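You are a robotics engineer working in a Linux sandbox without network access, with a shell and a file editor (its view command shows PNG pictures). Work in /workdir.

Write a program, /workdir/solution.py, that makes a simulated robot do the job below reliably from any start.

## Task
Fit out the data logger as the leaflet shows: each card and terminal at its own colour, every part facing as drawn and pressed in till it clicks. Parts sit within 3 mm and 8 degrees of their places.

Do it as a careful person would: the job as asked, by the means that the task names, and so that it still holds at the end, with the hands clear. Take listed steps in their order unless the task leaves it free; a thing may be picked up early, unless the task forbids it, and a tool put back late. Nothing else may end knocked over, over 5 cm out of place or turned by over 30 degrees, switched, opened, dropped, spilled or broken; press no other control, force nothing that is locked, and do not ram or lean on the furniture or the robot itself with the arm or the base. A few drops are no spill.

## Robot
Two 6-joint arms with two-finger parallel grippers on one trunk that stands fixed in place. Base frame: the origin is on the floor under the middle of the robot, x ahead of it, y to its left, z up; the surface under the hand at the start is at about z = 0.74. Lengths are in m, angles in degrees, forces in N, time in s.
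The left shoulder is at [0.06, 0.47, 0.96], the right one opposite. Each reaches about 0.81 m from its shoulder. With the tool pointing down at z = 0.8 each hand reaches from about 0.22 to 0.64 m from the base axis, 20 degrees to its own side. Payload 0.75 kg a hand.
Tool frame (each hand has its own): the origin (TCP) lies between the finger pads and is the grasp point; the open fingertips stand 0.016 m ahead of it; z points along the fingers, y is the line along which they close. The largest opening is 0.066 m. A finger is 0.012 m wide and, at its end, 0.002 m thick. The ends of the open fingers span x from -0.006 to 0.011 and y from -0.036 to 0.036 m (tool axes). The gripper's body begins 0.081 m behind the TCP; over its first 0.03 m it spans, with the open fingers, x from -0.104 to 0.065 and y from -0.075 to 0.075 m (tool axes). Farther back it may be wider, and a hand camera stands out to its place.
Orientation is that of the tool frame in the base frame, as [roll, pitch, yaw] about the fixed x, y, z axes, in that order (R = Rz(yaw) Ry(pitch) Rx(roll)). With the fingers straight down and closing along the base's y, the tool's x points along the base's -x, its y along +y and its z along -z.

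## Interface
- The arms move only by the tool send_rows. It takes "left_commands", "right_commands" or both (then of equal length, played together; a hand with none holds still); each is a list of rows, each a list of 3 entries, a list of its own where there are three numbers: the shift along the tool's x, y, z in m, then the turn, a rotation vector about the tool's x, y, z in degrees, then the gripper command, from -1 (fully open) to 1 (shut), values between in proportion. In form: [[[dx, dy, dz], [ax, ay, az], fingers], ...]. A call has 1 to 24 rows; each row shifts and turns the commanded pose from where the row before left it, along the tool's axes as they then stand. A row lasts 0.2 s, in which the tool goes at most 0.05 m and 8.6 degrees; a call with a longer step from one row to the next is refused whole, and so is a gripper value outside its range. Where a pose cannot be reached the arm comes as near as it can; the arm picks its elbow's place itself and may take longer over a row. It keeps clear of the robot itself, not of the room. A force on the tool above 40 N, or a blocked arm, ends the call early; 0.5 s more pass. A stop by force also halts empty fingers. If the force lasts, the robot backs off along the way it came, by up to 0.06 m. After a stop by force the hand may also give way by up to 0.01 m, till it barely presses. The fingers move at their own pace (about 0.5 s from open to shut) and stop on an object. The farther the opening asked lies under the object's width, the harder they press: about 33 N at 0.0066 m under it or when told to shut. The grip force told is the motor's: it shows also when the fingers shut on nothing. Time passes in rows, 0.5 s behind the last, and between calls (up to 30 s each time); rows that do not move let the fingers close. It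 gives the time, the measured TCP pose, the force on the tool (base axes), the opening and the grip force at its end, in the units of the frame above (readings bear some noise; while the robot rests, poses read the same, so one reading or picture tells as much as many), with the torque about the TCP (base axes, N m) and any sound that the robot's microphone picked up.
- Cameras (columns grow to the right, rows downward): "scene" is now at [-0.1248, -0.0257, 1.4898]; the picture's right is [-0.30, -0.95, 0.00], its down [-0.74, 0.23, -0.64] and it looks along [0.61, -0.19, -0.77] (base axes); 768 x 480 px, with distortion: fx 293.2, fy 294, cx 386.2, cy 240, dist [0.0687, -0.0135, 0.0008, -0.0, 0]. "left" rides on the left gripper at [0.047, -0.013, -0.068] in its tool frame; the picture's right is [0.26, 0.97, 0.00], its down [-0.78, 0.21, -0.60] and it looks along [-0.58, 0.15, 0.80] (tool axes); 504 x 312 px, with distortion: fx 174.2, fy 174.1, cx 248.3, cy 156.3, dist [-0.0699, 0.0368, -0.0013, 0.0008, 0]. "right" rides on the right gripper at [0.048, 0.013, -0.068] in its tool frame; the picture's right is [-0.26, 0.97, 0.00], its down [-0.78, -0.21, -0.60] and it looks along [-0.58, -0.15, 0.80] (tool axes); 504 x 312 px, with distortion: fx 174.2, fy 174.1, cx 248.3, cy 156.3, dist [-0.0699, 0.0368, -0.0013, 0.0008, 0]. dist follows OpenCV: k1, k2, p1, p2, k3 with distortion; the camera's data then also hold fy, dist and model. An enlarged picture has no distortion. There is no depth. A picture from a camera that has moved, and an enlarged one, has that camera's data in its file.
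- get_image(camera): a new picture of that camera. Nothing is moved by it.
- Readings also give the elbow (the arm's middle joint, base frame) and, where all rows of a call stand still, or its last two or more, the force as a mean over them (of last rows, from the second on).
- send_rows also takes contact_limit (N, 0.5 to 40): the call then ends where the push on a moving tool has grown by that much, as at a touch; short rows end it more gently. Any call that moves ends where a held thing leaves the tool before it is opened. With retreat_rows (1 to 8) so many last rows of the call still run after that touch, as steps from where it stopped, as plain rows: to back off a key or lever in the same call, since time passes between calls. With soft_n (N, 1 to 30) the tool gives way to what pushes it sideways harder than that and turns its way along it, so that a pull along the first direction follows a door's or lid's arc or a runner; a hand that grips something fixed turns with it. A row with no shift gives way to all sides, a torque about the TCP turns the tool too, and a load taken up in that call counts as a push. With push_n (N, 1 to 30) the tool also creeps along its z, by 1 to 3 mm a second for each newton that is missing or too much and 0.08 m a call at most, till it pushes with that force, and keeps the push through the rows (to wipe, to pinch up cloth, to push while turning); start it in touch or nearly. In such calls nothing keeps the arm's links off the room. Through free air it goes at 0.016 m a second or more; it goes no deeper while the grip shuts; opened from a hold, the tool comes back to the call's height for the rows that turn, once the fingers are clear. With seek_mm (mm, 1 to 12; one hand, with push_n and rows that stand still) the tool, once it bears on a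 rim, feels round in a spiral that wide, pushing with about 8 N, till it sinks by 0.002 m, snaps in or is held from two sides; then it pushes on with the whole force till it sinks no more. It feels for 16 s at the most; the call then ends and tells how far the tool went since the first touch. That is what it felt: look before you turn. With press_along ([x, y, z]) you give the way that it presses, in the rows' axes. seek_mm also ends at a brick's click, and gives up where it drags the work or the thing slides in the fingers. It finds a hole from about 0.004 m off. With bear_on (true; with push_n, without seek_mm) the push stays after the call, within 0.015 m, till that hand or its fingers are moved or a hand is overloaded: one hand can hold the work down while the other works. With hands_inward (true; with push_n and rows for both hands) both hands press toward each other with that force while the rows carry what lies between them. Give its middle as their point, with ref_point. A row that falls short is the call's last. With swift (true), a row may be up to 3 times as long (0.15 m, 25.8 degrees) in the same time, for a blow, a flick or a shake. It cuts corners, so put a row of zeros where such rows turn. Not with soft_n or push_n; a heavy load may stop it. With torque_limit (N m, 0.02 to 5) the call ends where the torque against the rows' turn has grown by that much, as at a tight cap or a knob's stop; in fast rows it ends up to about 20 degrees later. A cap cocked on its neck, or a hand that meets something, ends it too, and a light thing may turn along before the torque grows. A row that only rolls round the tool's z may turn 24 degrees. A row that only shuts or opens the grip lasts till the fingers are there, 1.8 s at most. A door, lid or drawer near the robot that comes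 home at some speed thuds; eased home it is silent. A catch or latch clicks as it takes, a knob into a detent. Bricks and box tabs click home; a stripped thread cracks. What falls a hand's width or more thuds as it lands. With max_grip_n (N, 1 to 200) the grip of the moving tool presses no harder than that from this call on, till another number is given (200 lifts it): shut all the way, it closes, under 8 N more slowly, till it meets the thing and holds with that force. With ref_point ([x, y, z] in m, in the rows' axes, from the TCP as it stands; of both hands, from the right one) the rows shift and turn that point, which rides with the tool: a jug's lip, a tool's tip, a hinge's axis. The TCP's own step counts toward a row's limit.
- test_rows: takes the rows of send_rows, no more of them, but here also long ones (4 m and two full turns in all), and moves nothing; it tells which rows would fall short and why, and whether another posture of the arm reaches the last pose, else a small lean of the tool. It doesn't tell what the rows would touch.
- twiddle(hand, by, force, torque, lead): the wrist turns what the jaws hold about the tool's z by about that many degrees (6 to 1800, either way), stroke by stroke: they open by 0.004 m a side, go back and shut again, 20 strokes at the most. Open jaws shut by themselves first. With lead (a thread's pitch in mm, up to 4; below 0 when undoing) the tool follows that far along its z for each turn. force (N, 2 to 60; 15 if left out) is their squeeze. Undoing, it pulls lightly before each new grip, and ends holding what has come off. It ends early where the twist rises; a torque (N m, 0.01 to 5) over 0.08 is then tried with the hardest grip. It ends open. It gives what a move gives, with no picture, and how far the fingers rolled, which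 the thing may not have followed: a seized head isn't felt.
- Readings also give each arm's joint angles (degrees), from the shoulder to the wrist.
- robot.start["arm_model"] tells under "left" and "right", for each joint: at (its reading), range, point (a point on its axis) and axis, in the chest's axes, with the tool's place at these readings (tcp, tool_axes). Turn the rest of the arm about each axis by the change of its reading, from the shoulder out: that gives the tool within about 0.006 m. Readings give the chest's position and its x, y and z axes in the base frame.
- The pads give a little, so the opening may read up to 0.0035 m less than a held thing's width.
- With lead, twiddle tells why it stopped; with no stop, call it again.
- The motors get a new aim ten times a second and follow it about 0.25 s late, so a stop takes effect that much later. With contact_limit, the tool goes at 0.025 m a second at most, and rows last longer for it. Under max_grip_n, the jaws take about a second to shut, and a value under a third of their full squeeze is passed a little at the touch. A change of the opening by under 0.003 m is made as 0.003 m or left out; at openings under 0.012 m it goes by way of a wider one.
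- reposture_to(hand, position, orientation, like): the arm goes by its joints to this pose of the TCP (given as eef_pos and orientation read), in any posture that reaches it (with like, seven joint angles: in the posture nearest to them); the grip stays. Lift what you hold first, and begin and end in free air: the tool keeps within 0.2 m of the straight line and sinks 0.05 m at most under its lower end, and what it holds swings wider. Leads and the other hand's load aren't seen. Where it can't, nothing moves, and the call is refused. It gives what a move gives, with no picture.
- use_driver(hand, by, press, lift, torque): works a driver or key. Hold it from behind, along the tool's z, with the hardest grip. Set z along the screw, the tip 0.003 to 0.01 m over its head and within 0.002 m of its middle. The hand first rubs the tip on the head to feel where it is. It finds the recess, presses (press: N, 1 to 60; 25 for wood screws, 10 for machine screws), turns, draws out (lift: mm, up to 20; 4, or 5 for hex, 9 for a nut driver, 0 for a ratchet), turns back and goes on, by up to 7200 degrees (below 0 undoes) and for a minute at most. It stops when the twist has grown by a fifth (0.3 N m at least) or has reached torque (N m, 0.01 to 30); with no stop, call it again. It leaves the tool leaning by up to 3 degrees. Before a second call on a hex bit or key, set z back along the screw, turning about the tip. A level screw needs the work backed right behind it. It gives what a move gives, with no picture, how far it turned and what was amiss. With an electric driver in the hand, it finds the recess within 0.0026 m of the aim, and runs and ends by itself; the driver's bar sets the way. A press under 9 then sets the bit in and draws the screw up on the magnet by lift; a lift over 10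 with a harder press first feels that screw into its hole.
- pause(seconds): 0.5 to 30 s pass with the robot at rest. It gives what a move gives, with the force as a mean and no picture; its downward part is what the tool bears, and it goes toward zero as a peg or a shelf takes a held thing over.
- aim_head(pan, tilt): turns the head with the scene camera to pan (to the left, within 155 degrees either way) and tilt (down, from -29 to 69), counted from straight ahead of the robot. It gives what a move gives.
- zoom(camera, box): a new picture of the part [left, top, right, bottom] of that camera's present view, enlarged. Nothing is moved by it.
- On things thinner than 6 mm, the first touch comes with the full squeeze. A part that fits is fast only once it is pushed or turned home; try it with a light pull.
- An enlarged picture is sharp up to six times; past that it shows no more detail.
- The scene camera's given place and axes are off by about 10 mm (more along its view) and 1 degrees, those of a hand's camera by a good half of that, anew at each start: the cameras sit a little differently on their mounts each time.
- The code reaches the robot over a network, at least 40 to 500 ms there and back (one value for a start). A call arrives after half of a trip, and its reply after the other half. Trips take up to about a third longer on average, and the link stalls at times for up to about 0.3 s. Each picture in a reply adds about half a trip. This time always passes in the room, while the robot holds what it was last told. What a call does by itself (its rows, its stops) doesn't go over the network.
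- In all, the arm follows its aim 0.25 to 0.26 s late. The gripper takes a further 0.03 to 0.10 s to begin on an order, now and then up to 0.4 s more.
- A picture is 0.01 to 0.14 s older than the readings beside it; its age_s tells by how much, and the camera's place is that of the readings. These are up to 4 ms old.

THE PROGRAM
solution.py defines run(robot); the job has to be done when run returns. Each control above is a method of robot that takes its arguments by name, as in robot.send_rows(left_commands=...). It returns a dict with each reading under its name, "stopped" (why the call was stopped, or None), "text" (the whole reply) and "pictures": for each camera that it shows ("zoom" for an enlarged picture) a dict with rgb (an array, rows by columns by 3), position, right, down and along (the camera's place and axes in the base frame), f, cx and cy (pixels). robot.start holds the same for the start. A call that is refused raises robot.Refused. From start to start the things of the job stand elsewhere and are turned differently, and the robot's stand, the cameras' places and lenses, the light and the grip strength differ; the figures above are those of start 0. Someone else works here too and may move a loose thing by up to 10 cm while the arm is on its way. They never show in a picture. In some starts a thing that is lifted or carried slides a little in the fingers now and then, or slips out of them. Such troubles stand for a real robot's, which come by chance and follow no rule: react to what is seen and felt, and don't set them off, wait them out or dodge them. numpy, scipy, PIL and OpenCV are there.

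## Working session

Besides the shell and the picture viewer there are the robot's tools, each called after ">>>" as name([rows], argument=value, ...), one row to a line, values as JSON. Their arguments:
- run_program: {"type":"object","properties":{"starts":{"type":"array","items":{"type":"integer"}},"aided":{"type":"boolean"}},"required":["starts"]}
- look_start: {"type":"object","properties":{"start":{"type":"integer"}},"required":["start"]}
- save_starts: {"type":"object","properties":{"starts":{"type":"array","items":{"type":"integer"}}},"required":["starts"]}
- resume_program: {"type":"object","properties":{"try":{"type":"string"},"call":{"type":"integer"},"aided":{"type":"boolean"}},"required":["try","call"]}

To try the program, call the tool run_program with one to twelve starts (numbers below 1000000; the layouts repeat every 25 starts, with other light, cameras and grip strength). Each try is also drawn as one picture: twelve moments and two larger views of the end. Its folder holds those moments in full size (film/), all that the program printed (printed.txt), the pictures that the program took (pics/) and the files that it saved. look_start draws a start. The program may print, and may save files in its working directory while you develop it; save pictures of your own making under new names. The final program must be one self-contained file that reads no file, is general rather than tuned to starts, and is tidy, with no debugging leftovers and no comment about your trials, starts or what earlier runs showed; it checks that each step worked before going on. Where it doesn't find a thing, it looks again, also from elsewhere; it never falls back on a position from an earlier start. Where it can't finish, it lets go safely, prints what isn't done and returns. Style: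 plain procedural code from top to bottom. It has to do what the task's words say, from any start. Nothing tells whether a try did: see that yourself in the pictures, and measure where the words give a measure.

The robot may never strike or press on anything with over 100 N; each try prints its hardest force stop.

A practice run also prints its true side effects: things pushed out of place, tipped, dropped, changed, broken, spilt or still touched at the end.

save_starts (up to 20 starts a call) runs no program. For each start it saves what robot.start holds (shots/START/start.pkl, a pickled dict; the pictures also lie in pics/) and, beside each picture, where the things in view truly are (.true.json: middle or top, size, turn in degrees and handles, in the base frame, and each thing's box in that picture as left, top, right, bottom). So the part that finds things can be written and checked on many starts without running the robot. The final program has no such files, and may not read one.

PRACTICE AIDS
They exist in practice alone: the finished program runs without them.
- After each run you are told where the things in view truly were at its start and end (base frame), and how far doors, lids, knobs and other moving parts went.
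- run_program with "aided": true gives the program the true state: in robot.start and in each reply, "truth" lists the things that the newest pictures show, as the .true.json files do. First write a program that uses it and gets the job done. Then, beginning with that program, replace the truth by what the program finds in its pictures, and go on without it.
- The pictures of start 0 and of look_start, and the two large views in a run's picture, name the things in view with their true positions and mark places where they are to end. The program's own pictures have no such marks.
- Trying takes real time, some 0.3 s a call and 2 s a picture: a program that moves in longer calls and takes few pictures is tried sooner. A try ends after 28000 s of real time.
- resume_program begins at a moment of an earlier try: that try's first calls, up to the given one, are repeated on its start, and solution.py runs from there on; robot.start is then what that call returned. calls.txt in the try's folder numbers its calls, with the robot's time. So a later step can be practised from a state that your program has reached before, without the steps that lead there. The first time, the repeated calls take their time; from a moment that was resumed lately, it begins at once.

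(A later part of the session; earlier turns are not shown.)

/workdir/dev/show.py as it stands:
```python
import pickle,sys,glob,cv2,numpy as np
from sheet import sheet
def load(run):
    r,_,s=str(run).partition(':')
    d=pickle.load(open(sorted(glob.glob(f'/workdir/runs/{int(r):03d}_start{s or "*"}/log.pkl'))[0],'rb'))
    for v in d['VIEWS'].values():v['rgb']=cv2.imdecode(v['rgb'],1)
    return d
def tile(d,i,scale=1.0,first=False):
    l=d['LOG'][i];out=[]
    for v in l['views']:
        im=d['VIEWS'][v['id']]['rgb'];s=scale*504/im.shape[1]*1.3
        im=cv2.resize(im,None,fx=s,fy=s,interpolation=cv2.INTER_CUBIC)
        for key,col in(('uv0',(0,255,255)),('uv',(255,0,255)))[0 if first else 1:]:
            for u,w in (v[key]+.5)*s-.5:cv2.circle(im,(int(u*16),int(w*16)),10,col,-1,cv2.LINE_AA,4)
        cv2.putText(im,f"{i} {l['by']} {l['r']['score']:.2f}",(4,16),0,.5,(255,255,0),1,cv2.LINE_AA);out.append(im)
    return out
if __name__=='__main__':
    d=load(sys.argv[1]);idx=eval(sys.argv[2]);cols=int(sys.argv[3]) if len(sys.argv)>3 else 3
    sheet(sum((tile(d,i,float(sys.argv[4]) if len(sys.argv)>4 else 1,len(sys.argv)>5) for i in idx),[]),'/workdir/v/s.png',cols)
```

```bash
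cd /workdir; python3 dev/st.py 27 2>/dev/null | cut -c1-150; awk '/== card retainer/{f=1} f' runs/027_start5/printed.txt | grep -v "scores\|chassis alone" | head -n 60 | cut -c1-170
```

```text
027_start2
   memory ca home                   l [-18 0 62] [0.81 0.01 -0.59] up0.81        looks 3 ups 0 calls 91 SNAP
   input car home                   l [-18 0 62] [0.74 0.01 -0.67] up0.75        looks 6 ups 1 calls 119 SNAP
   processor home                   l [-18 0 62] [0.5 0.01 -0.87] up0.5          looks 19 ups 5 calls 278 
   processor home                   l [-18 0 62] [0.59 0.01 -0.81] up-0.67       looks 15 ups 4 calls 224 jig
   processor home                   l [-18 0 62] [0.59 0.01 -0.81] up-0.66       looks 0 ups 0 calls 10 
   processor home                   l [-8 0 62] [0.67 0.01 -0.74] up0.74         looks 0 ups 0 calls 11 
   processor home                                                                looks 0 ups 0 calls 18 
   power car home                   l [-1 0 62] [0.5 0.01 -0.87] up0.5           looks 3 ups 0 calls 80 SNAP
   processor (0, 10) [546 156 748]  l [-12 0 66] [0.01 -0.67 -0.74] up-0.52      looks 0 ups 0 calls 13 
   processor (0, -10) [546 156 748] l [-12 0 66] [0.01 -0.59 -0.81] up0.43       looks 0 ups 0 calls 10 
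   processor (15, 32) [546 156 748] l [-1 0 62] [0.5 0.01 -0.87] up0.58          looks 0 ups 0 calls 41 WIDTH
   processor                                                                     looks 0 ups 0 calls 15 
   processor home                   l [-12 0 66] [0.01 -0.59 -0.81] up-0.51      looks 0 ups 0 calls 9 
   processor home                   l [-12 0 66] [0.01 -0.59 -0.81] up-0.51      looks 0 ups 0 calls 9 
   processor (-15, -10) [546 156 74 l [-12 0 66] [0.01 -0.67 -0.74] up0.6        looks 0 ups 0 calls 17 
   processor                                                                     looks 0 ups 0 calls 12 
   processor                                                                     looks 0 ups 0 calls 4 
   processor home                   l [-18 0 62] [0.59 0.01 -0.81] up-0.69       looks 3 ups 0 calls 84 SNAP
   card reta [320 0 740]            r [0 -20 5] [0. 0.31 -0.95] up0.31           looks 1 ups 0 calls 43 
   card reta home                   l [0 54 5] [0.01 -0.74 -0.67] up-0.74        looks 3 ups 0 calls 79 
   card reta                                                                     looks 0 ups 0 calls 25 tip SNAP
   radio mod [310 6 752]            l [0 0 12] [0. -0. -1.] up0.0                looks 1 ups 0 calls 46 
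   radio mod home                   r [0 0 13] [-0.01 0.74 -0.67] up-0.67        looks 3 ups 0 calls 50 SNAP
   two way t [320 0 740]            r [0 0 14] [0. 0.74 -0.67] up0.66            looks 1 ups 0 calls 38 
   two way t home                   l [0 0 14] [0.31 0. -0.95] up0.3             looks 3 ups 0 calls 63 SNAP
   three way (-15, 0) [320 0 740]   r [0 0 14] [0. 0.81 -0.59] up0.57            looks 1 ups 0 calls 52 
   three way home                   l [0 0 14] [0.41 0. -0.91] up0.4             looks 17 ups 4 calls 332 
   three way home                   l [0 0 14] [0.5 0.01 -0.87] up-0.49          looks 3 ups 0 calls 57 jig SNAP
   four way  [330 -60 740]          r [0 0 14] [-0.33 0.58 -0.74] up0.73         looks 1 ups 0 calls 48 
   four way  home                   r [0 0 14] [0.41 0. -0.91] up0.42            looks 17 ups 6 calls 269 
   four way  home                   r [0 0 14] [0.41 0. -0.91] up-0.42           looks 3 ups 0 calls 66 SNAP
027_start3
   memory ca [564 15 776]           l [-1 0 62] [0.74 0. -0.67] up0.74           looks 3 ups 0 calls 67 
   memory ca home                   r [-1 0 62] [0.74 0. -0.67] up0.76           looks 3 ups 0 calls 82 SNAP
   input car [564 15 776]           l [-1 0 62] [0.74 0. -0.67] up0.74           looks 3 ups 0 calls 73 
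   input car home                   r [-18 0 62] [0.74 0. -0.67] up0.76          looks 3 ups 0 calls 91 SNAP
   processor home                   l [-18 0 62] [0.81 0. -0.59] up0.81          looks 3 ups 0 calls 83 SNAP
   power car home                   l [-18 0 62] [0.74 0. -0.67] up0.74          looks 7 ups 2 calls 158 SNAP
   card reta [330 60 740]           r [0 0 5] [0. 0.21 -0.98] up0.21             looks 1 ups 0 calls 42 
   card reta home                   r [0 -40 5] [-0. 0.81 -0.59] up-0.81         looks 3 ups 0 calls 60 SNAP
   radio mod home                   r [0 0 12] [0.31 0. -0.95] up0.31            looks 3 ups 0 calls 54 SNAP
   two way t (15, 0) [330 -60 740]  r [0 0 14] [0. 0.74 -0.67] up-0.66           looks 1 ups 0 calls 39 
   two way t home                   l [0 0 14] [0.5 0. -0.87] up0.51             looks 3 ups 0 calls 58 ref SNAP
   three way [330 -60 740]          r [0 0 14] [-0.37 0.64 -0.67] up0.67         looks 1 ups 0 calls 42 
   three way home                   r [0 0 14] [0.41 0. -0.91] up0.42            looks 3 ups 0 calls 59 SNAP
   four way  (-15, 0) [330 -60 740] r [0 0 14] [0. 0.74 -0.67] up0.67            looks 1 ups 0 calls 53 ref
   four way  home                   r [0 0 14] [0.21 0. -0.98] up0.23            looks 3 ups 0 calls 53 SNAP
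027_start4
   memory ca home                   l [-18 0 62] [0.81 0. -0.59] up0.81          looks 5 ups 1 calls 125 SNAP
   input car home                   l [-18 0 62] [0.74 0. -0.67] up0.74          looks 3 ups 0 calls 92 SNAP
   processor home                   l [-18 0 62] [0.5 0. -0.87] up0.5            looks 3 ups 0 calls 92 SNAP
   power car home                   l [-18 0 62] [0.5 0. -0.87] up0.5            looks 12 ups 1 calls 160 SNAP
   card reta [320 0 740]            r [0 0 5] [0. 0.31 -0.95] up0.31             looks 1 ups 0 calls 44 jig
   card reta home                   l [0 -40 5] [0. -0.81 -0.59] up-0.81         looks 17 ups 6 calls 186 
   card reta home                   l [0 -40 5] [0. -0.81 -0.59] up-0.81         looks 3 ups 0 calls 54 SNAP
   radio mod [320 0 740]            l [0 0 12] [-0. -0. -1.] up0.0               looks 1 ups 0 calls 40 
   radio mod home                   r [0 0 12] [0.59 0. -0.81] up0.59            looks 3 ups 0 calls 73 SNAP
   two way t [330 -60 740]          r [0 0 14] [0. 0.74 -0.67] up0.66            looks 1 ups 0 calls 51 
   two way t home                   l [0 0 14] [0.31 0. -0.95] up0.33            looks 17 ups 1 calls 276 STOP
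   two way t home                   l [0 0 14] [0.31 0. -0.95] up-0.32           looks 5 ups 1 calls 79 jig SNAP
   three way [330 -60 740]          r [0 0 14] [0. 0.74 -0.67] up0.66            looks 1 ups 0 calls 48 
   three way home                   l [0 0 14] [0.41 0. -0.91] up0.41            looks 17 ups 6 calls 307 
   three way home                   l [0 0 14] [0.5 0. -0.87] up-0.51            looks 3 ups 0 calls 70 SNAP
   four way  [330 -60 740]          r [0 0 14] [-0.37 0.64 -0.67] up0.68         looks 1 ups 0 calls 43 
   four way  home                   r [0 0 14] [0.41 0. -0.91] up0.41            looks 3 ups 0 calls 74 SNAP
027_start5
   memory ca [562 -1 776]           l [-1 0 62] [0.81 0.01 -0.59] up0.81         looks 3 ups 0 calls 68 
   memory ca home                   r [-1 0 62] [0.67 0.01 -0.74] up0.69         looks 3 ups 0 calls 83 SNAP
   input car [562 -1 776]           l [-1 0 62] [0.81 0.01 -0.59] up0.81         looks 3 ups 0 calls 66 
   input car home                   r [-18 0 62] [0.67 0.01 -0.74] up0.69        looks 3 ups 0 calls 85 SNAP
   processor home                   l [-18 0 62] [0.74 0.01 -0.67] up0.74        looks 3 ups 0 calls 90 SNAP
   power car home                   l [-18 0 62] [0.74 0.01 -0.67] up0.74        looks 3 ups 0 calls 95 SNAP
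   card reta (-42, 10) [330 60 740] r [0 -20 5] [0. 0.5 -0.87] up0.52            looks 0 ups 0 calls 31 WIDTH
   card reta (-42, 0) [330 60 740]  r [0 0 5] [-0.29 0.51 -0.81] up-0.6          looks 1 ups 0 calls 44 STOP
   card reta home                   r [0 54 5] [-0.01 0.74 -0.67] up-0.73        looks 0 ups 0 calls 9 
   card reta home                   r [0 40 5] [-0.01 0.67 -0.74] up0.64         looks 3 ups 0 calls 52 
   card reta home                   r [0 -40 5] [-0.01 0.74 -0.67] up-0.75       looks 0 ups 0 calls 21 WIDTH
   card reta [330 60 740]           l [0 0 5] [-0. 0. -1.] up-0.0                looks 0 ups 0 calls 25 WIDTH
   card reta home                   r [0 40 5] [-0.01 0.74 -0.67] up-0.78        looks 0 ups 0 calls 97 
   card reta home                   r [0 40 5] [-0.01 0.67 -0.74] up0.67         looks 0 ups 0 calls 38 WIDTH
   card reta home                                                                looks 0 ups 0 calls 20 
   card reta home                                                                looks 0 ups 0 calls 7 
   card reta home                                                                looks 0 ups 0 calls 39 
027_start6
   memory ca home                   l [-8 0 62] [0.81 0.01 -0.59] up0.81         looks 3 ups 0 calls 87 SNAP
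   input car home                   l [-18 0 62] [0.74 0.01 -0.67] up0.74        looks 3 ups 0 calls 89 SNAP
   processor home                   l [-18 0 62] [0.5 0. -0.87] up0.5            looks 3 ups 0 calls 106 SNAP
   power car home                   l [-18 0 62] [0.5 0. -0.87] up0.5            looks 5 ups 1 calls 134 SNAP
   card reta [330 -60 740]          r [0 0 5] [0. 0.31 -0.95] up0.31             looks 1 ups 0 calls 42 jig
   card reta home                   l [0 40 5] [0.01 -0.81 -0.59] up-0.81        looks 13 ups 4 calls 169 SNAP
   radio mod [320 12 752]           l [0 0 12] [-0. -0. -1.] up0.0               looks 1 ups 0 calls 43 
   radio mod home                   r [0 0 13] [-0.01 0.74 -0.67] up-0.66        looks 3 ups 0 calls 64 SNAP
   two way t [320 0 740]            r [0 0 14] [0. 0.74 -0.67] up0.66            looks 1 ups 0 calls 62 
   two way t home                   l [0 0 14] [0.21 0. -0.98] up0.21            looks 3 ups 0 calls 61 SNAP
   three way (-15, 0) [320 0 740]   r [0 0 14] [0. 0.81 -0.59] up0.59            looks 1 ups 0 calls 53 
   three way home                   l [0 0 14] [0.41 0. -0.91] up0.39            looks 17 ups 2 calls 266 
   three way home                   l [0 0 14] [0.41 0. -0.91] up-0.39           looks 3 ups 0 calls 81 SNAP
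   four way  [340 -138 746]         r [0 0 14] [-0. -0. -1.] up0.01              looks 1 ups 0 calls 37 
   four way  [330 -60 740]          r [0 0 14] [-0.37 0.64 -0.67] up0.67         looks 1 ups 0 calls 40 
   four way  home                   r [0 0 14] [0.41 0. -0.91] up0.42            looks 3 ups 0 calls 65 SNAP
027_start8
   memory ca [570 1 776]            l [-8 0 62] [0.81 0.01 -0.59] up0.81         looks 3 ups 0 calls 66 
   memory ca home                   r [-1 0 62] [0.67 0.01 -0.74] up0.7          looks 3 ups 0 calls 83 SNAP
   input car [570 1 776]            l [-8 0 62] [0.81 0.01 -0.59] up0.81         looks 3 ups 0 calls 58 
   input car home                   r [-18 0 62] [0.67 0.01 -0.74] up0.69        looks 3 ups 0 calls 81 SNAP
   processor home                   l [-18 0 62] [0.74 0.01 -0.67] up0.75        looks 5 ups 0 calls 81 SNAP
   power car home                   l [-18 0 62] [0.67 0.01 -0.74] up0.67        looks 3 ups 0 calls 89 SNAP
   card reta [320 0 740]            r [0 0 5] [0. 0.21 -0.98] up0.21             looks 1 ups 0 calls 46 
   card reta home                   r [0 -40 5] [-0.01 0.81 -0.59] up-0.81       looks 9 ups 3 calls 146 SNAP
   radio mod home                   r [0 0 13] [-0.01 0.74 -0.67] up-0.67        looks 5 ups 1 calls 80 SNAP
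   two way t (-28, 0) [330 -60 740] r [0 0 14] [0. 0.74 -0.67] up-0.67           looks 1 ups 0 calls 54 
   two way t home                   l [0 0 14] [0.41 0. -0.91] up0.42            looks 3 ups 0 calls 68 SNAP
   three way [340 -150 740]         r [0 0 14] [0.37 -0.64 -0.67] up-0.66        looks 1 ups 0 calls 42 
   three way home                   r [0 0 14] [0.41 0. -0.91] up0.41            looks 17 ups 6 calls 332 
   three way home                   r [0 0 14] [0.41 0. -0.91] up-0.41           looks 3 ups 0 calls 65 SNAP
   four way  [346 -240 746]         r [0 0 12] [-0. -0. -1.] up-0.0              looks 1 ups 0 calls 67 
   four way  [330 -60 740]          r [0 0 14] [0. 0.74 -0.67] up0.68            looks 1 ups 0 calls 45 
   four way  home                   r [0 0 14] [0.21 0. -0.98] up0.2             looks 3 ups 0 calls 61 SNAP
== card retainer
-- call 521 cpu 102
  found card retainer 0.62 [ 668.6 -259.4  749.4] [ -22.    2. -169.] False inf
  plan card retainer 20.5 9.7 (-42, 10) [330.  60. 740.]
    right tips [  0. -20.   5.] closing [-1.  0.  0.] along [-0.3   0.49 -0.82] [ 0.    0.5  -0.87] x up 0.52
  travel right [  9.  57.  54.  41.  53. 115.] lift [  0.   0. -11.   0.] short 0
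 [238]  seen [-5.6 -1.3 -5.6  0.4 -6.9  0.9] [0.82] 0.8
    sink [ 0.4 14.4] [ 0.2  0.3 14.4] [1.7 4.5 0.2] [10.5  2.6 -3.5] [ 0.1 -2.6  0.3  0.1 -0.5 -0.3]
    sink [2.7 0.8] [-2.3 -1.4  0.8] [0.5 3.  0.4] [ 9.4  1.1 -2.4] [ 0.1 -2.  -0.7 -0.2  0.3  0.2]
    sink [1.7 1.1] [-1.3 -1.1  1.1] [0.2 2.3 1. ] [ 5.1  0.3 -1.1] [ 0.2 -1.9 -0.6 -0.2 -0.1  0.4]
    sink [0.8 1. ] [ 0.1 -0.8  1. ] [0.1 1.8 0.8] [ 8.5  1.8 -2.3] [ 0.2 -1.9 -0.5 -0.1 -0.1  0.2]
    sink [0.5 1. ] [ 0.3 -0.4  1. ] [0.1 1.7 0.8] [ 8.3  0.8 -3.1] [ 0.2 -1.9 -0.4  0.1 -0.2 -0.1]
    sink [0.2 1.2] [ 0.2 -0.1  1.2] [0.1 1.7 0.8] [ 4.5 -0.2 -1.6] [ 0.2 -1.9 -0.3  0.3 -0.4 -0.4]
    sink [0.9 0.9] [0.8 0.3 0.9] [-0.1  1.3  0.7] [ 6.8  1.8 -1.9] [ 0.1 -1.8 -0.4  0.4  0.  -0.5]
    sink [ 2.3 16.4] [ 2.3 -0.  16.4] [-0.2  0.7  0.8] [ 6.4  1.3 -1.8] [ 0.2 -1.9  0.5  0.7 -0.7 -0.5]
    sink [ 1.  10.2] [-0.1 -1.  10.2] [-0.3  0.8  0.4] [ 5.6  0.1 -1.7] [ 0.2 -1.9  0.2  0.8 -0.5 -0.5]
    sink [0.5 6.9] [-0.5  0.2  6.9] [-0.1  0.1 -0. ] [1.6 0.5 2.5] [ 0.2 -0.3 -0.6  0.1  0.2  0. ]
    sink [1.  4.4] [-1.   0.1  4.4] [-0.1  0.3 -0.1] [-1.6 -1.   1.3] [ 0.1 -0.1 -0.6  0.4 -0.1 -0.3]
    sink [1. 1.] [-1.   0.1  1. ] [-0.   0.3 -0. ] [-9.7 -3.1  6.7] [ 0.2 -0.2 -0.4  0.5 -0.6 -0.5]
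    sink [1.  1.3] [0.7 0.7 1.3] [ 0.1 -0.5  0.2] [-1.2 -0.7  3.3] [ 0.1 -0.2 -0.5 -0.1 -0.1  0.3]
    sink [1. 1.] [0.9 0.6 1. ] [ 0.4 -0.3 -0.1] [-1.7  0.1  4.6] [ 0.2 -0.3 -0.5 -0.6  0.1  0.7]
    sink [0.9 1.1] [0.8 0.5 1.1] [ 0.4 -0.2 -0.3] [-2.8 -1.4  5.7] [ 0.1 -0.2 -0.7 -0.9  0.4  0.6]
    sink [0.7 1. ] [0.6 0.4 1. ] [ 0.1  0.  -0.5] [-5.2 -0.1  4.5] [ 0.  -0.2 -0.5 -0.3  0.3 -0.4]
    sink [0.7 1. ] [0.6 0.4 1. ] [ 0.1  0.  -0.5] [-3.   0.2  5.7] [-0.  -0.2 -0.4 -0.3  0.4 -0.7]
  at grip [0.6 0.4 1. ] [ 0.1  0.  -0.5]
  width 0.0
  glid 40 [-1.   0.9 32.7] [-0.2  0.5  0.1] 63.0
  travel right [ -6. -20. 116.   3.  84.  -5.] lift [-11.   0.   0.   0.] short 0
-- call 552 cpu 103
  found card retainer 0.73 [ 695.6 -260.1  746.4] [   1.    1. -180.] False inf
  plan card retainer 18.7 7.7 (-42, 0) [330.  60. 740.]
    right tips [0. 0. 5.] closing [ 1.  0. -0.] along [ 0.   0.6 -0.8] [-0.29  0.51 -0.81] x up -0.6
  travel right [ 10.  56.  56.  36.  41. -57.] lift [0. 0. 0. 0.] short 0.5
 [260]  seen [-3.6 -0.8 -6.6 -2.3  0.1 -0.7] [0.82] 0.77
    sink [ 2.3 21.1] [ 2.3 -0.4 21.1] [ 1.  -1.   0.6] [-7.2 -1.4  2.5] [ 0.2 -0.6 -0.4  0.  -0.6  0.3]
    sink [ 3.5 15.3] [ 3.4 -0.8 15.3] [ 0.6 -1.1  0.1] [0.4 0.8 3. ] [ 0.2 -0.4 -0.4 -0.1 -0.1  0.4]
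    sink [0.6 4.5] [-0.3  0.5  4.5] [ 0.2 -0.  -0.1] [-5.6 -0.6  1.9] [ 0.1 -0.5 -0.4  0.4 -0.3 -0.3]
    sink [ 1.7 -0.9] [-1.7  0.1 -0.9] [ 0.1  0.3 -0. ] [-7.1 -1.6  1.6] [ 0.  -0.5 -0.7  0.3 -0.4 -0.2]
    sink [ 0.6 -1.1] [-0.6  0.3 -1.1] [ 0.1  0.2 -0.1] [-9.2 -1.9  2.6] [-0.  -0.6 -0.6  0.3 -0.4 -0.3]
    sink [ 0.3 10.9] [-0.   0.3 10.9] [0.  0.2 0.1] [-7.4 -1.1  2. ] [ 0.  -0.8 -0.1  0.4 -0.9 -0.4]
    sink [0.7 8. ] [-0.1  0.7  8. ] [0.1 0.2 0.1] [-5.6 -1.2  3.1] [ 0.1 -0.6 -0.2  0.2 -0.9 -0.2]
    sink [1.5 4.9] [ 1.3 -0.8  4.9] [-0.2 -0.1 -0.2] [-6.1 -0.7  1.8] [ 0.1 -0.6 -0.1  0.5 -0.7 -0.6]
    sink [2.  3.8] [ 1.9 -0.5  3.8] [-0.2 -0.5 -0.3] [2.1 1.1 1.3] [ 0.  -0.3 -0.4  0.7 -0.1 -0.7]
    sink [0.6 0.7] [-0.2  0.6  0.7] [-0.2 -0.1  0.2] [-4.8 -1.9  1.9] [-0.1 -0.4 -0.4  0.5 -0.2 -0.3]
    sink [ 0.8 -1.3] [-0.6  0.6 -1.3] [-0.1  0.1  0.1] [-1.5  0.4  1.8] [-0.1 -0.6 -0.3  0.5 -0.2 -0.3]
    sink [ 0.8 -1.3] [-0.6  0.6 -1.3] [-0.1  0.1  0.1] [-3.6 -0.9  3.2] [-0.2 -0.6 -0.3  0.6 -0.4 -0.4]
    sink [ 0.7 -1.3] [-0.4  0.6 -1.3] [-0.1  0.1 -0. ] [-9.9 -0.7  4.3] [-0.2 -0.6 -0.2  0.7 -0.5 -0.6]
  at grip [-0.4  0.6 -1.3] [-0.1  0.1 -0. ]
  gripped 14.7 of 14
  glid 30 [ 0.8 -7.4 22.8] [-0.8 -0.2  0.5] 55.0
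  travel right [ 50.  51.  70.  47.  53. -94.] lift [-5.  0.  0.  0.] short 0
  jump stop right [ 50.  51.  70.  47.  53. -94.] [23.4  0.7  2.3  0.9  5.3 -6.5] [-5.9 -3.3  2.3] stopped (right hand): the arm was blocked; the commanded pose is now th
  travel right [ 50.  51.  70.  47.  53. -94.] lift [-11.   0. -11.   0.] short 0
 [261] [262] [263]  held [ -0.5  -0.   -3.5   0.9 -18.6   0.6] 0.84
  misfit [4.7 9.7] [16.4  8.7 -0.2]
    sink [ 5.7 19.4] [ 2.6 -0.4 39.2] [13.8  7.5 -1.2] [-5.7 -7.2  3.1] [ 0.2 -0.5 -0.4  0.  -0.2 -0.2]
    sink [ 2.6 16.9] [ 1.   0.5 33.3] [11.5  5.8 -0.6] [-3.7 -4.9  3.9] [ 0.1 -0.3 -0.7 -0.2 -0.   0.3]
    sink [ 2.1 14.3] [ 0.7  1.4 26.6] [ 8.9  4.  -0.4] [-4.5 -5.7  2.7] [-0.1 -0.2 -0.6  0.2  0.1 -0. ]
    sink [ 2.6 11.6] [ 1.   1.8 20.3] [ 6.4  2.6 -0.7] [-5.2 -5.5  4.6] [-0.1 -0.  -0.7 -0.   0.3 -0.2]
    sink [ 3.4 13. ] [ 1.7  2.5 18.7] [ 4.3  1.3 -0.4] [-6.8 -9.7 13.2] [ 0.1  0.7 -0.8 -0.7  0.1  0.3]
```

```bash
cd /workdir; cat dev/hp.py dev/z.py dev/pr.sh; awk '/== three way/{f=1} f' runs/027_start8/printed.txt | awk '/plan.*home/{n++} n==1' | grep -v "scores\|slide " | head -n 100 | cut -c1-150
```

```text
# hp.py RUN:START from to : pose of the held part against its home before/after each see_held
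from show import *
from lib import *
np.set_printoptions(precision=1,suppress=True,linewidth=200)
d=load(sys.argv[1])
for i in range(int(sys.argv[2]),int(sys.argv[3])):
    l=d['LOG'][i]
    if l['by']=='take_bearings': C=l['T'];print(i,'bearings',l['r']['x'],round(l['r']['score'],2))
    if l['by']=='see_held':
        p=[p for p in PARTS if p['name']==l['part']][0]
        H=min((C@h for h in p['homes']),key=lambda H:apart(H,l['T']))
        f=lambda T:np.r_[T[:3,3]-H[:3,3],turn_of(T@inv(H))]
        print(i,'  held',f(l['T']),'->',f(l['r']['T']),round(l['r']['score'],2))
# z.py RUN:START "[idx]" cols zoom : crops round the fitted thing
from show import *
d=load(sys.argv[1]);ims=[];Z=float(sys.argv[4]) if len(sys.argv)>4 else 4
for i in eval(sys.argv[2]):
    l=d['LOG'][i];v=l['views'][0];im=d['VIEWS'][v['id']]['rgb']
    c=(v['uv'].min(0)+v['uv'].max(0))/2 if len(v['uv']) else np.array(im.shape[1::-1])/2
    W,H=420,420;M=np.array([[Z,0,W/2-Z*c[0]],[0,Z,H/2-Z*c[1]]])
    a=cv2.warpAffine(im,M,(W,H),flags=cv2.INTER_CUBIC)
    if len(sys.argv)>5: ims.append(a.copy())
    for u,w in v['uv']*Z+M[:,2]:cv2.circle(a,(int(u*16),int(w*16)),14,(255,0,255),-1,cv2.LINE_AA,4)
    cv2.putText(a,f"{i} {l['by']} {l['r']['score']:.2f}",(4,16),0,.5,(255,255,0),1,cv2.LINE_AA);ims.append(a)
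sheet(ims,'/workdir/v/s.png',int(sys.argv[3]))
#!/bin/bash
# pr.sh RUNDIR from to : compact log
grep -v "^    sink\|^    feel\|^    slide\|travel\|bearings\|chassis alone\|twins\|  held\|^   *\.$" /workdir/runs/$1/printed.txt | sed -e 's/; the commanded pose is now the measured one//; s/stopped in row [0-9]* (\(left\|right\) hand): //; s/  */ /g; s/\[ /[/g; s/ \]/]/g' | cut -c1-150 | sed -n "${2:-1},${3:-9999}p"
  plan three way terminal 0.9 0.2 (0, 0) home
    right tips [ 0.  0. 14.] closing [ 0. -1.  0.] along [-0.2   0.36 -0.91] [ 0.41  0.   -0.91] x up 0.41
  travel right [ 37.  26. 110.  29.  47.  73.] lift [0. 0. 0. 0.] short 0
 [311]  seen [ 1.5  0.1  3.8  5.8 -3.5  0.2] [0.67] 0.36
    twins [ 90.7 -29.1   0.   -6.2   0.   -3.7  -2.5  -9.9]
    sink [ 2.  15.6] [ 2.   0.2 15.6] [-4.2  1.1 -0.6] [1.8 0.5 2. ] [-0.1 -0.2  0.   0.6 -0.2 -0.3]
    sink [1.4 7.8] [1.2 0.8 7.8] [-2.6  0.8 -0.6] [1.  0.5 2.5] [-0.  -0.2  0.   0.1 -0.2 -0.1]
    sink [0.8 1.9] [-0.7  0.4  1.9] [-1.9  0.3 -0.4] [1.2 1.8 2.4] [-0.2 -0.1 -0.3 -0.1  0.2 -0.1]
    sink [1.  1.1] [0.9 0.3 1.1] [-1.1  0.2 -0.1] [0.2 1.  2.3] [-0.1 -0.3 -0.  -0.1  0.   0. ]
    sink [0.6 0.7] [-0.2  0.5  0.7] [-0.9  0.3  0.1] [2.3 1.4 1.4] [-0.2 -0.3  0.1  0.3 -0.2 -0.5]
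    sink [ 0.3 12.9] [ 0.2  0.1 12.9] [-0.8 -0.   0.3] [2.1 0.8 2.2] [-0.3 -0.3  0.2  0.6 -0.1 -0.4]
    sink [0.5 9.5] [-0.5  0.1  9.5] [-0.5  0.2  0.1] [0.2 0.5 2.1] [-0.3 -0.2  0.1  0.5 -0.2 -0.4]
    sink [1.  5.3] [-0.9 -0.4  5.3] [-0.6  0.3  0.1] [0.5 0.8 1.5] [-0.3 -0.2  0.1  0.7 -0.4 -0.7]
    sink [0.1 1.2] [ 0.1 -0.1  1.2] [-0.5 -0.  -0.2] [1.5 0.7 1.8] [-0.3 -0.2 -0.   0.5 -0.  -0.7]
    sink [ 1.  -1.3] [ 0.5 -0.9 -1.3] [-0.3  0.1 -0. ] [-0.5 -0.8  2.4] [-0.2 -0.4  0.   0.4 -0.  -0.3]
    sink [ 0.8 -1.6] [ 0.7 -0.5 -1.6] [-0.2  0.  -0.2] [ 2.2  0.7 -0.4] [-0.1 -0.4  0.   0.3  0.1 -0.3]
  at grip [ 0.7 -0.5 -1.6] [-0.2  0.  -0.2]
  gripped 21.6 of 22.5
  glid 30 [ 0.9  1.  28.1] [ 0.2 -0.6  0.4] 115.0
  travel right [  54.   53.   52.  -26.   62. -120.] lift [-5.  0. -5.  0.] short 0
 [312]  bearings right [-1.2  1.   0.7  0.7  0.   0.1] 0.52 prior [3.6 3.6 4.9 1.  0.9 0.9]
 [313] [314] [315]  held [-3.4  0.3  7.1 -0.4 -3.5 -0.3] 0.67
  misfit [ 2.3 28.1] [-1.   3.4 -0.1]
    sink [0.1 3.7] [-0.   0.1  4.1] [-0.9  2.7  0.1] [-0.8  0.4  1.6] [ 0.2 -0.8  0.6 -0.7 -0.6  0.6]
    sink [0.6 2.4] [0.5 0.2 2.8] [-1.1  1.8 -0.2] [1.2 1.3 1.9] [ 0.2 -0.8  0.8 -0.7 -0.7  0.7]
    sink [0.5 1.9] [0.3 0.2 2.2] [-1.2  1.4 -0.4] [1.1 1.4 2.4] [ 0.3 -0.8  0.9 -0.8 -0.9  0.8]
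    sink [ 0.5 -0.5] [-0.2 -0.3 -0.1] [-1.4  1.  -0.6] [-1.   0.4  1.6] [ 0.2 -0.8  0.7 -0.6 -0.8  0.5]
    sink [ 1.7 -6.4] [-0.9 -1.4 -6.1] [-1.4  0.8 -0.5] [2.  2.1 1.2] [ 0.2 -0.9 -0.3 -0.2  0.1 -0. ]
 [316]  bearings right [-0.2  0.2 -0.5 -0.   0.1  0. ] 0.51 prior [0.8 0.9 1.1 0.3 0.3 0.3]
 [317] [318]  held [ 0.7  0.3 -1.  -1.1  2.3 -0.9] 0.57
 [319] [320]  held [ 0.8  0.3 -1.3 -1.1  2.9 -1. ] 0.59
  misfit [ 2.4 11.8] [-2.7 -1.5 -0.2]
    sink [2.7 0.8] [-2.  -1.8  1.4] [-2.4 -0.8 -0.2] [-0.4 -0.9  0.3] [-0.2 -0.8 -0.4  0.1 -0.4 -0. ]
    sink [1.9 0.6] [-1.3 -1.5  1. ] [-1.8 -0.2 -0. ] [-2.5 -2.6  4.4] [-0.2 -0.8 -0.3  0.2 -0.8  0.4]
    sink [2.3 0.5] [ 2.  -0.8  0.6] [-0.7 -0.1 -0.6] [-0.4  0.2  3.5] [ 0.  -0.8 -0.2  0.1 -0.5  0.1]
    sink [2.3 0.5] [ 2.1 -0.7  0.6] [-0.7 -0.1 -0.5] [-0.1  1.3  3.5] [ 0.1 -0.8 -0.2  0.5 -0.3 -0. ]
    sink [2.4 0.4] [ 2.1 -0.8  0.5] [-0.5  0.1 -0.7] [4.1 3.9 5.9] [ 0.3 -0.9 -0.1  0.5 -0.3 -0.3]
    sink [2.2 0.1] [ 1.9 -0.9  0.3] [-0.5  0.3 -0.5] [2.5 1.4 3.5] [ 0.4 -0.8 -0.1  0.4 -0.2 -0.1]
    sink [2.2 0.1] [ 1.9 -0.8  0.3] [-0.5  0.3 -0.5] [-1.5 -4.6  2.8] [ 0.5 -0.8 -0.   0.3 -0.3 -0.1]
    sink [2.1 0.1] [ 1.8 -0.8  0.3] [-0.5  0.3 -0.5] [1.7 1.7 3.2] [ 0.6 -0.8  0.   0.3 -0.3 -0.1]
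    sink [2.1 0.1] [ 1.9 -0.8  0.2] [-0.5  0.3 -0.3] [4.2 3.4 5.1] [ 0.8 -0.8 -0.   0.3 -0.2  0.1]
    feel [2.2 5.1] [ 1.9 -0.9  5.3] [-0.5  0.3 -0.2] [6.3 4.6 5. ] [ 0.9 -0.7 -0.1  0.3  0.1  0.2]
    feel [2.1 5.2] [ 1.9 -0.9  5.3] [-0.5  0.2 -0.1] [6.2 5.2 5.8] [ 1.  -0.6 -0.2  0.4  0.3  0.3]
    feel [2.1 5.2] [ 1.9 -0.9  5.3] [-0.4  0.2 -0.1] [6.2 3.8 4.6] [ 1.1 -0.5 -0.3  0.4  0.5  0.5]
    feel [2.1 5.3] [ 1.8 -0.9  5.3] [-0.3  0.1 -0. ] [8.5 8.2 5.4] [ 1.2 -0.4 -0.6  0.5  0.9  0.5]
    feel [2.  5.2] [ 1.7 -1.   5.3] [-0.3  0.1 -0.1] [7.5 7.2 2.8] [ 1.3 -0.4 -0.6  0.6  0.7  0.5]
    feel [2.  5.4] [ 1.7 -0.9  5.4] [-0.2  0.1 -0.1] [3.6 1.3 4.5] [ 1.3 -0.3 -0.3  0.5  0.4  0.6]
    feel [1.9 5.4] [ 1.7 -0.9  5.4] [-0.2 -0.  -0.3] [5.3 3.6 5.5] [ 1.3 -0.4  0.1  0.7 -0.2  0.5]
    feel [1.9 5.3] [ 1.7 -0.8  5.4] [-0.3 -0.  -0.1] [ 1.8 -1.4  7.4] [ 1.3 -0.4  0.2  0.8 -0.4  0.6]
    feel [1.9 5.3] [ 1.7 -0.8  5.4] [-0.3 -0.  -0.2] [ 1.  -4.2  5.7] [ 1.5 -0.4  0.3  0.9 -0.5  0.6]
    feel [1.8 5.4] [ 1.6 -0.7  5.4] [-0.2 -0.  -0.2] [6.  2.8 6.9] [ 1.6 -0.3  0.1  1.   0.   0.6]
    feel [1.3 5.2] [-1.  -0.5  5.4] [-0.4  0.5 -0.5] [ 0.5 -2.6  6. ] [ 1.6 -0.4  0.4  0.6 -0.4  0.6]
    feel [1.1 5. ] [-1.  -0.2  5.1] [-0.3  0.5 -0.4] [2.4 0.2 8.1] [ 1.4 -0.4  0.4  0.4 -0.6  0.5]
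    feel [0.1 5. ] [-0.  -0.   5.1] [ 0.   0.1 -0.3] [ 2.   0.4 12.5] [ 1.3  0.  -0.2  0.6 -0.2  0.1]
    feel [0.1 5. ] [ 0.1 -0.   5.1] [ 0.   0.1 -0.3] [ -4.  -10.2  10.1] [ 1.5  0.  -0.1  0.5 -0.5  0. ]
 [321]  bearings right [ 0.1 -0.1  0.  -0.1  0.   0. ] 0.51 prior [0.9 1.  1.2 0.3 0.3 0.3]
 [322] [323]  held [-0.4 -0.2  0.8 -1.9 -0.1 -0.7] 0.6
 [324] [325]  held [-0.5 -0.2  0.8 -2.1 -0.2 -0.8] 0.6
  misfit [0.6 8.4] [-1.9  0.2 -0.4]
  slid 4.4 of 2.3 effort 0.3 [-1.  -2.3 -2.1] [1.1 1.6]
  glid 10 [-1.3 -1.4  4.3] [-0.4  0.4 -0.2] 55.0
 [326]  bearings right [-0.1  0.3  0.   0.1  0.2  0. ] 0.51 prior [0.6 0.7 0.8 0.3 0.3 0.2]
 [327] [328]  held [-0.   0.  -0.2 -2.  -2.6 -0.7] 0.65
  misfit [ 2.2 16.6] [-4.5  3.1 -0.7]
    sink [2.8 3.1] [-2.7  0.7  3.9] [-3.   2.4 -0.2] [ 7.2 10.1 -1.8] [-0.2 -2.3  0.1 -0.4 -0.6  0.3]
    sink [ 2.1 -1.2] [-1.4 -1.5 -0.5] [-2.3  1.9 -0.3] [ 5.9 10.5 -2.6] [-0.2 -2.4  0.4 -0.4 -1.   0.4]
    sink [ 1.  -0.7] [-0.6 -0.6 -0.3] [-1.5  1.4 -0.5] [ 6.1  9.4 -0.1] [-0.  -1.6 -0.2 -0.4 -0.4  0.2]
    sink [ 0.7 -0.9] [-0.  -0.7 -0.5] [-1.4  1.2 -0.5] [4.  7.1 0.9] [ 0.1 -1.5 -0.3 -0.6 -0.4  0.4]
    sink [ 0.6 -0.8] [ 0.1 -0.6 -0.4] [-1.4  1.2 -0.5] [ 1.5  2.5 -0.7] [ 0.1 -1.5 -0.  -0.9 -0.7  0.8]
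    sink [3.7 1.1] [3.3 1.2 1.3] [-0.9  0.2 -0.8] [ 3.3  4.7 -0.8] [ 0.1 -1.6  0.2 -0.2 -0.4 -0. ]
    sink [ 2.3 -0.3] [ 2.2  0.1 -0.1] [-1.1  0.2 -0.6] [ 5.6  7.3 -0.6] [ 0.2 -1.5 -0.3  0.3  0.4 -0.3]
    sink [ 1.3 -1.2] [ 1.1 -0.7 -0.8] [-1.5  0.6 -0.4] [ 3.4  4.8 -1.4] [ 0.3 -1.5 -0.1  0.   0.1  0.2]
    sink [ 1.3 -1.2] [ 1.  -0.7 -0.8] [-1.5  0.6 -0.4] [ 2.3  2.7 -1.7] [ 0.3 -1.5 -0.1  0.1 -0.1  0.3]
    sink [ 1.1 -1.1] [ 0.7 -0.6 -0.7] [-1.4  0.6 -0.6] [ 4.1  4.3 -0.3] [ 0.3 -1.5  0.   0.2 -0.3  0.2]
    feel [2.4 3.1] [ 1.9 -1.   3.4] [-1.   0.6 -0.9] [1.4 3.3 4.5] [ 0.4 -1.5  0.2  0.1 -0.5 -0. ]
    feel [2.3 3.2] [ 1.9 -1.   3.4] [-1.   0.5 -0.6] [2.4 3.3 3.8] [ 0.5 -1.4  0.4  0.1 -0.8  0.2]
    feel [2.3 3.2] [ 2.  -1.   3.4] [-0.9  0.4 -0.5] [1.7 2.1 6.5] [ 0.7 -1.3  0.6  0.  -1.1  0.4]
    feel [2.4 3.1] [ 2.  -1.1  3.3] [-0.8  0.4 -0.5] [2.6 2.3 5.4] [ 0.8 -1.2  0.5 -0.  -0.9  0.5]
    feel [2.3 3.1] [ 1.9 -1.   3.3] [-0.7  0.4 -0.5] [2.2 1.7 4.4] [ 0.9 -1.2  0.5 -0.1 -0.9  0.5]
    feel [2.5 3.1] [ 2.1 -1.   3.2] [-0.5  0.2 -0.7] [2.2 0.8 7. ] [ 1.  -1.1  0.7  0.1 -1.1  0.2]
    feel [2.5 3.1] [ 2.1 -1.   3.2] [-0.5  0.  -0.6] [1.7 0.5 8.8] [ 1.1 -0.9  0.4  0.5 -0.6 -0.2]
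    feel [2.3 3. ] [ 2.  -1.1  3.2] [-0.5  0.  -0.5] [3.  1.2 6.4] [ 1.2 -0.9  0.4  0.7 -0.5 -0.3]
    feel [2.1 3.1] [ 1.7 -1.1  3.3] [-0.5  0.1 -0.5] [2.8 0.7 5.1] [ 1.2 -0.9  0.4  0.7 -0.7 -0.4]
    feel [1.8 2.8] [ 1.4 -1.1  3. ] [-0.6  0.1 -0.1] [ 1.7 -1.4  8.3] [ 1.3 -0.8  0.3  0.7 -0.8 -0.2]
    feel [1.7 2.8] [ 1.4 -1.1  2.9] [-0.5  0.1 -0.1] [-2.3 -6.6  6.6] [ 1.4 -0.8  0.2  0.8 -0.8  0. ]
    feel [1.7 2.8] [ 1.2 -1.1  2.9] [-0.3  0.2 -0.4] [ 1.8 -1.2  7.2] [ 1.6 -0.7  0.2  0.7 -0.5 -0.1]
    feel [1.2 2.2] [ 0.5 -1.   2.3] [-0.3  0.2 -0.6] [1.9 0.4 8. ] [ 1.6 -0.7  0.1  0.8 -0.3 -0.5]
    feel [1.2 2.1] [ 0.4 -1.   2.2] [-0.4  0.2 -0.4] [ 1.3 -1.1  8.6] [ 1.5 -0.7  0.2  0.8 -0.6 -0.6]
    feel [1.1 1.9] [ 0.2 -1.1  2. ] [-0.5  0.3  0.2] [-3.5 -7.4 11.8] [ 1.5 -0.   0.   0.6 -0.8  0.1]
    feel [1.1 1.7] [ 0.3 -1.1  1.8] [-0.4  0.3 -0. ] [ -6.5 -10.9  15.6] [ 1.6  0.6  0.1  0.5 -1.2  0.2]
 [329]  bearings right [ 0.3  0.4 -0.1 -0.1  0.1  0. ] 0.5 prior [1.2 1.4 1.7 0.4 0.4 0.3]
 [330] [331]  held [ 0.6  0.2 -1.5 -1.   2.2  0.1] 0.66
  misfit [2.4 7.5] [-1.3 -1.7 -0.9]
  slid 5.1 of 5.9 effort 0 [-1.1 -1.2 -1.7] [1.4 1.8]
  glid 10 [-0.9 -0.8  3.2] [-0.3  0.2  0.1] 64.0
 [332]  bearings right [ 0.   0.  -0.4 -0.1  0.1  0.1] 0.5 prior [0.6 0.7 0.8 0.3 0.3 0.2]
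 [333] [334]  held [ 0.2  0.1  0.  -1.   3.5 -1.2] 0.68
  misfit [ 3.4 13.2] [-2.7 -5.5 -0.7]
    sink [0.4 4.2] [-0.3  0.2  4.8] [-1.3 -3.  -0.5] [-0.9 -2.5 -2.7] [-0.1 -1.9 -0.6 -0.2 -0.2  0.2]
    sink [0.4 3.8] [0.2 0.3 4.1] [-0.6 -2.  -0.3] [-5.  -6.7  0.6] [-0.3 -0.6 -0.7  0.2 -0.1 -0.1]
```

```bash
cd /workdir/dev; python3 hp.py 27:8 311 335; python3 z.py 27:8 "[311,313,317,322]" 4 2.2 raw
```

```text
312 bearings [-1.2  1.   0.7  0.7  0.   0.1] 0.52
313   held [ 2.  -1.6 36.5 -0.5 -0.1 -0.2] -> [ 1.5 -2.  29.5 -0.8  1.9 -0.1] 0.6
314   held [ 1.5 -2.  29.5 -0.8  1.9 -0.1] -> [ 0.9 -2.1 28.6 -1.   3.4 -0.1] 0.67
315   held [ 0.9 -2.1 28.6 -1.   3.4 -0.1] -> [ 0.7 -2.1 28.4 -1.2  3.9 -0.1] 0.65
316 bearings [-0.2  0.2 -0.5 -0.   0.1  0. ] 0.51
317   held [-0.7 -1.6 11.2 -1.3  0.8 -0.5] -> [ 0.2 -2.3 12.2 -2.7 -1.4 -0.2] 0.55
318   held [ 0.2 -2.3 12.2 -2.7 -1.4 -0.2] -> [ 0.3 -2.4 12.5 -2.7 -1.5 -0.2] 0.57
319   held [-0.7 -1.6 11.2 -1.3  0.8 -0.5] -> [ 0.3 -2.3 12.5 -2.5 -1.7 -0.2] 0.56
320   held [ 0.3 -2.3 12.5 -2.5 -1.7 -0.2] -> [ 0.5 -2.4 12.7 -2.8 -2.2 -0.2] 0.59
321 bearings [ 0.1 -0.1  0.  -0.1  0.   0. ] 0.51
322   held [-0.1  0.   9.6  0.1  0.1 -0.2] -> [-0.2 -0.4  8.8 -1.8  0.2 -0.3] 0.59
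323   held [-0.2 -0.4  8.8 -1.8  0.2 -0.3] -> [-0.2 -0.5  8.8 -1.9  0.2 -0.4] 0.6
324   held [-0.1  0.   9.6  0.1  0.1 -0.2] -> [-0.2 -0.5  8.8 -1.9  0.2 -0.4] 0.59
325   held [-0.2 -0.5  8.8 -1.9  0.2 -0.4] -> [-0.2 -0.5  8.7 -2.1  0.3 -0.4] 0.6
326 bearings [-0.1  0.3  0.   0.1  0.2  0. ] 0.51
327   held [-0.6 -0.6 17.7 -2.4  0.5 -0.6] -> [-1.5 -1.3 17.8 -4.3  2.9 -0.7] 0.65
328   held [-1.5 -1.3 17.8 -4.3  2.9 -0.7] -> [-1.6 -1.4 17.9 -4.5  3.1 -0.7] 0.65
329 bearings [ 0.3  0.4 -0.1 -0.1  0.1  0. ] 0.5
330   held [ 0.  -1.5  6.3 -0.5  0.4 -0.1] -> [ 0.7 -2.2  8.  -1.3 -1.7 -0.9] 0.66
331   held [ 0.7 -2.2  8.  -1.3 -1.7 -0.9] -> [ 1.2 -2.1  7.8 -1.3 -3.1 -0.9] 0.63
332 bearings [ 0.   0.  -0.4 -0.1  0.1  0.1] 0.5
333   held [ 1.1 -1.6 14.  -1.3 -1.9 -1. ] -> [ 2.1 -2.1 14.2 -2.5 -4.5 -0.9] 0.67
334   held [ 2.1 -2.1 14.2 -2.5 -4.5 -0.9] -> [ 2.5 -2.2 14.3 -2.7 -5.5 -0.7] 0.68
```

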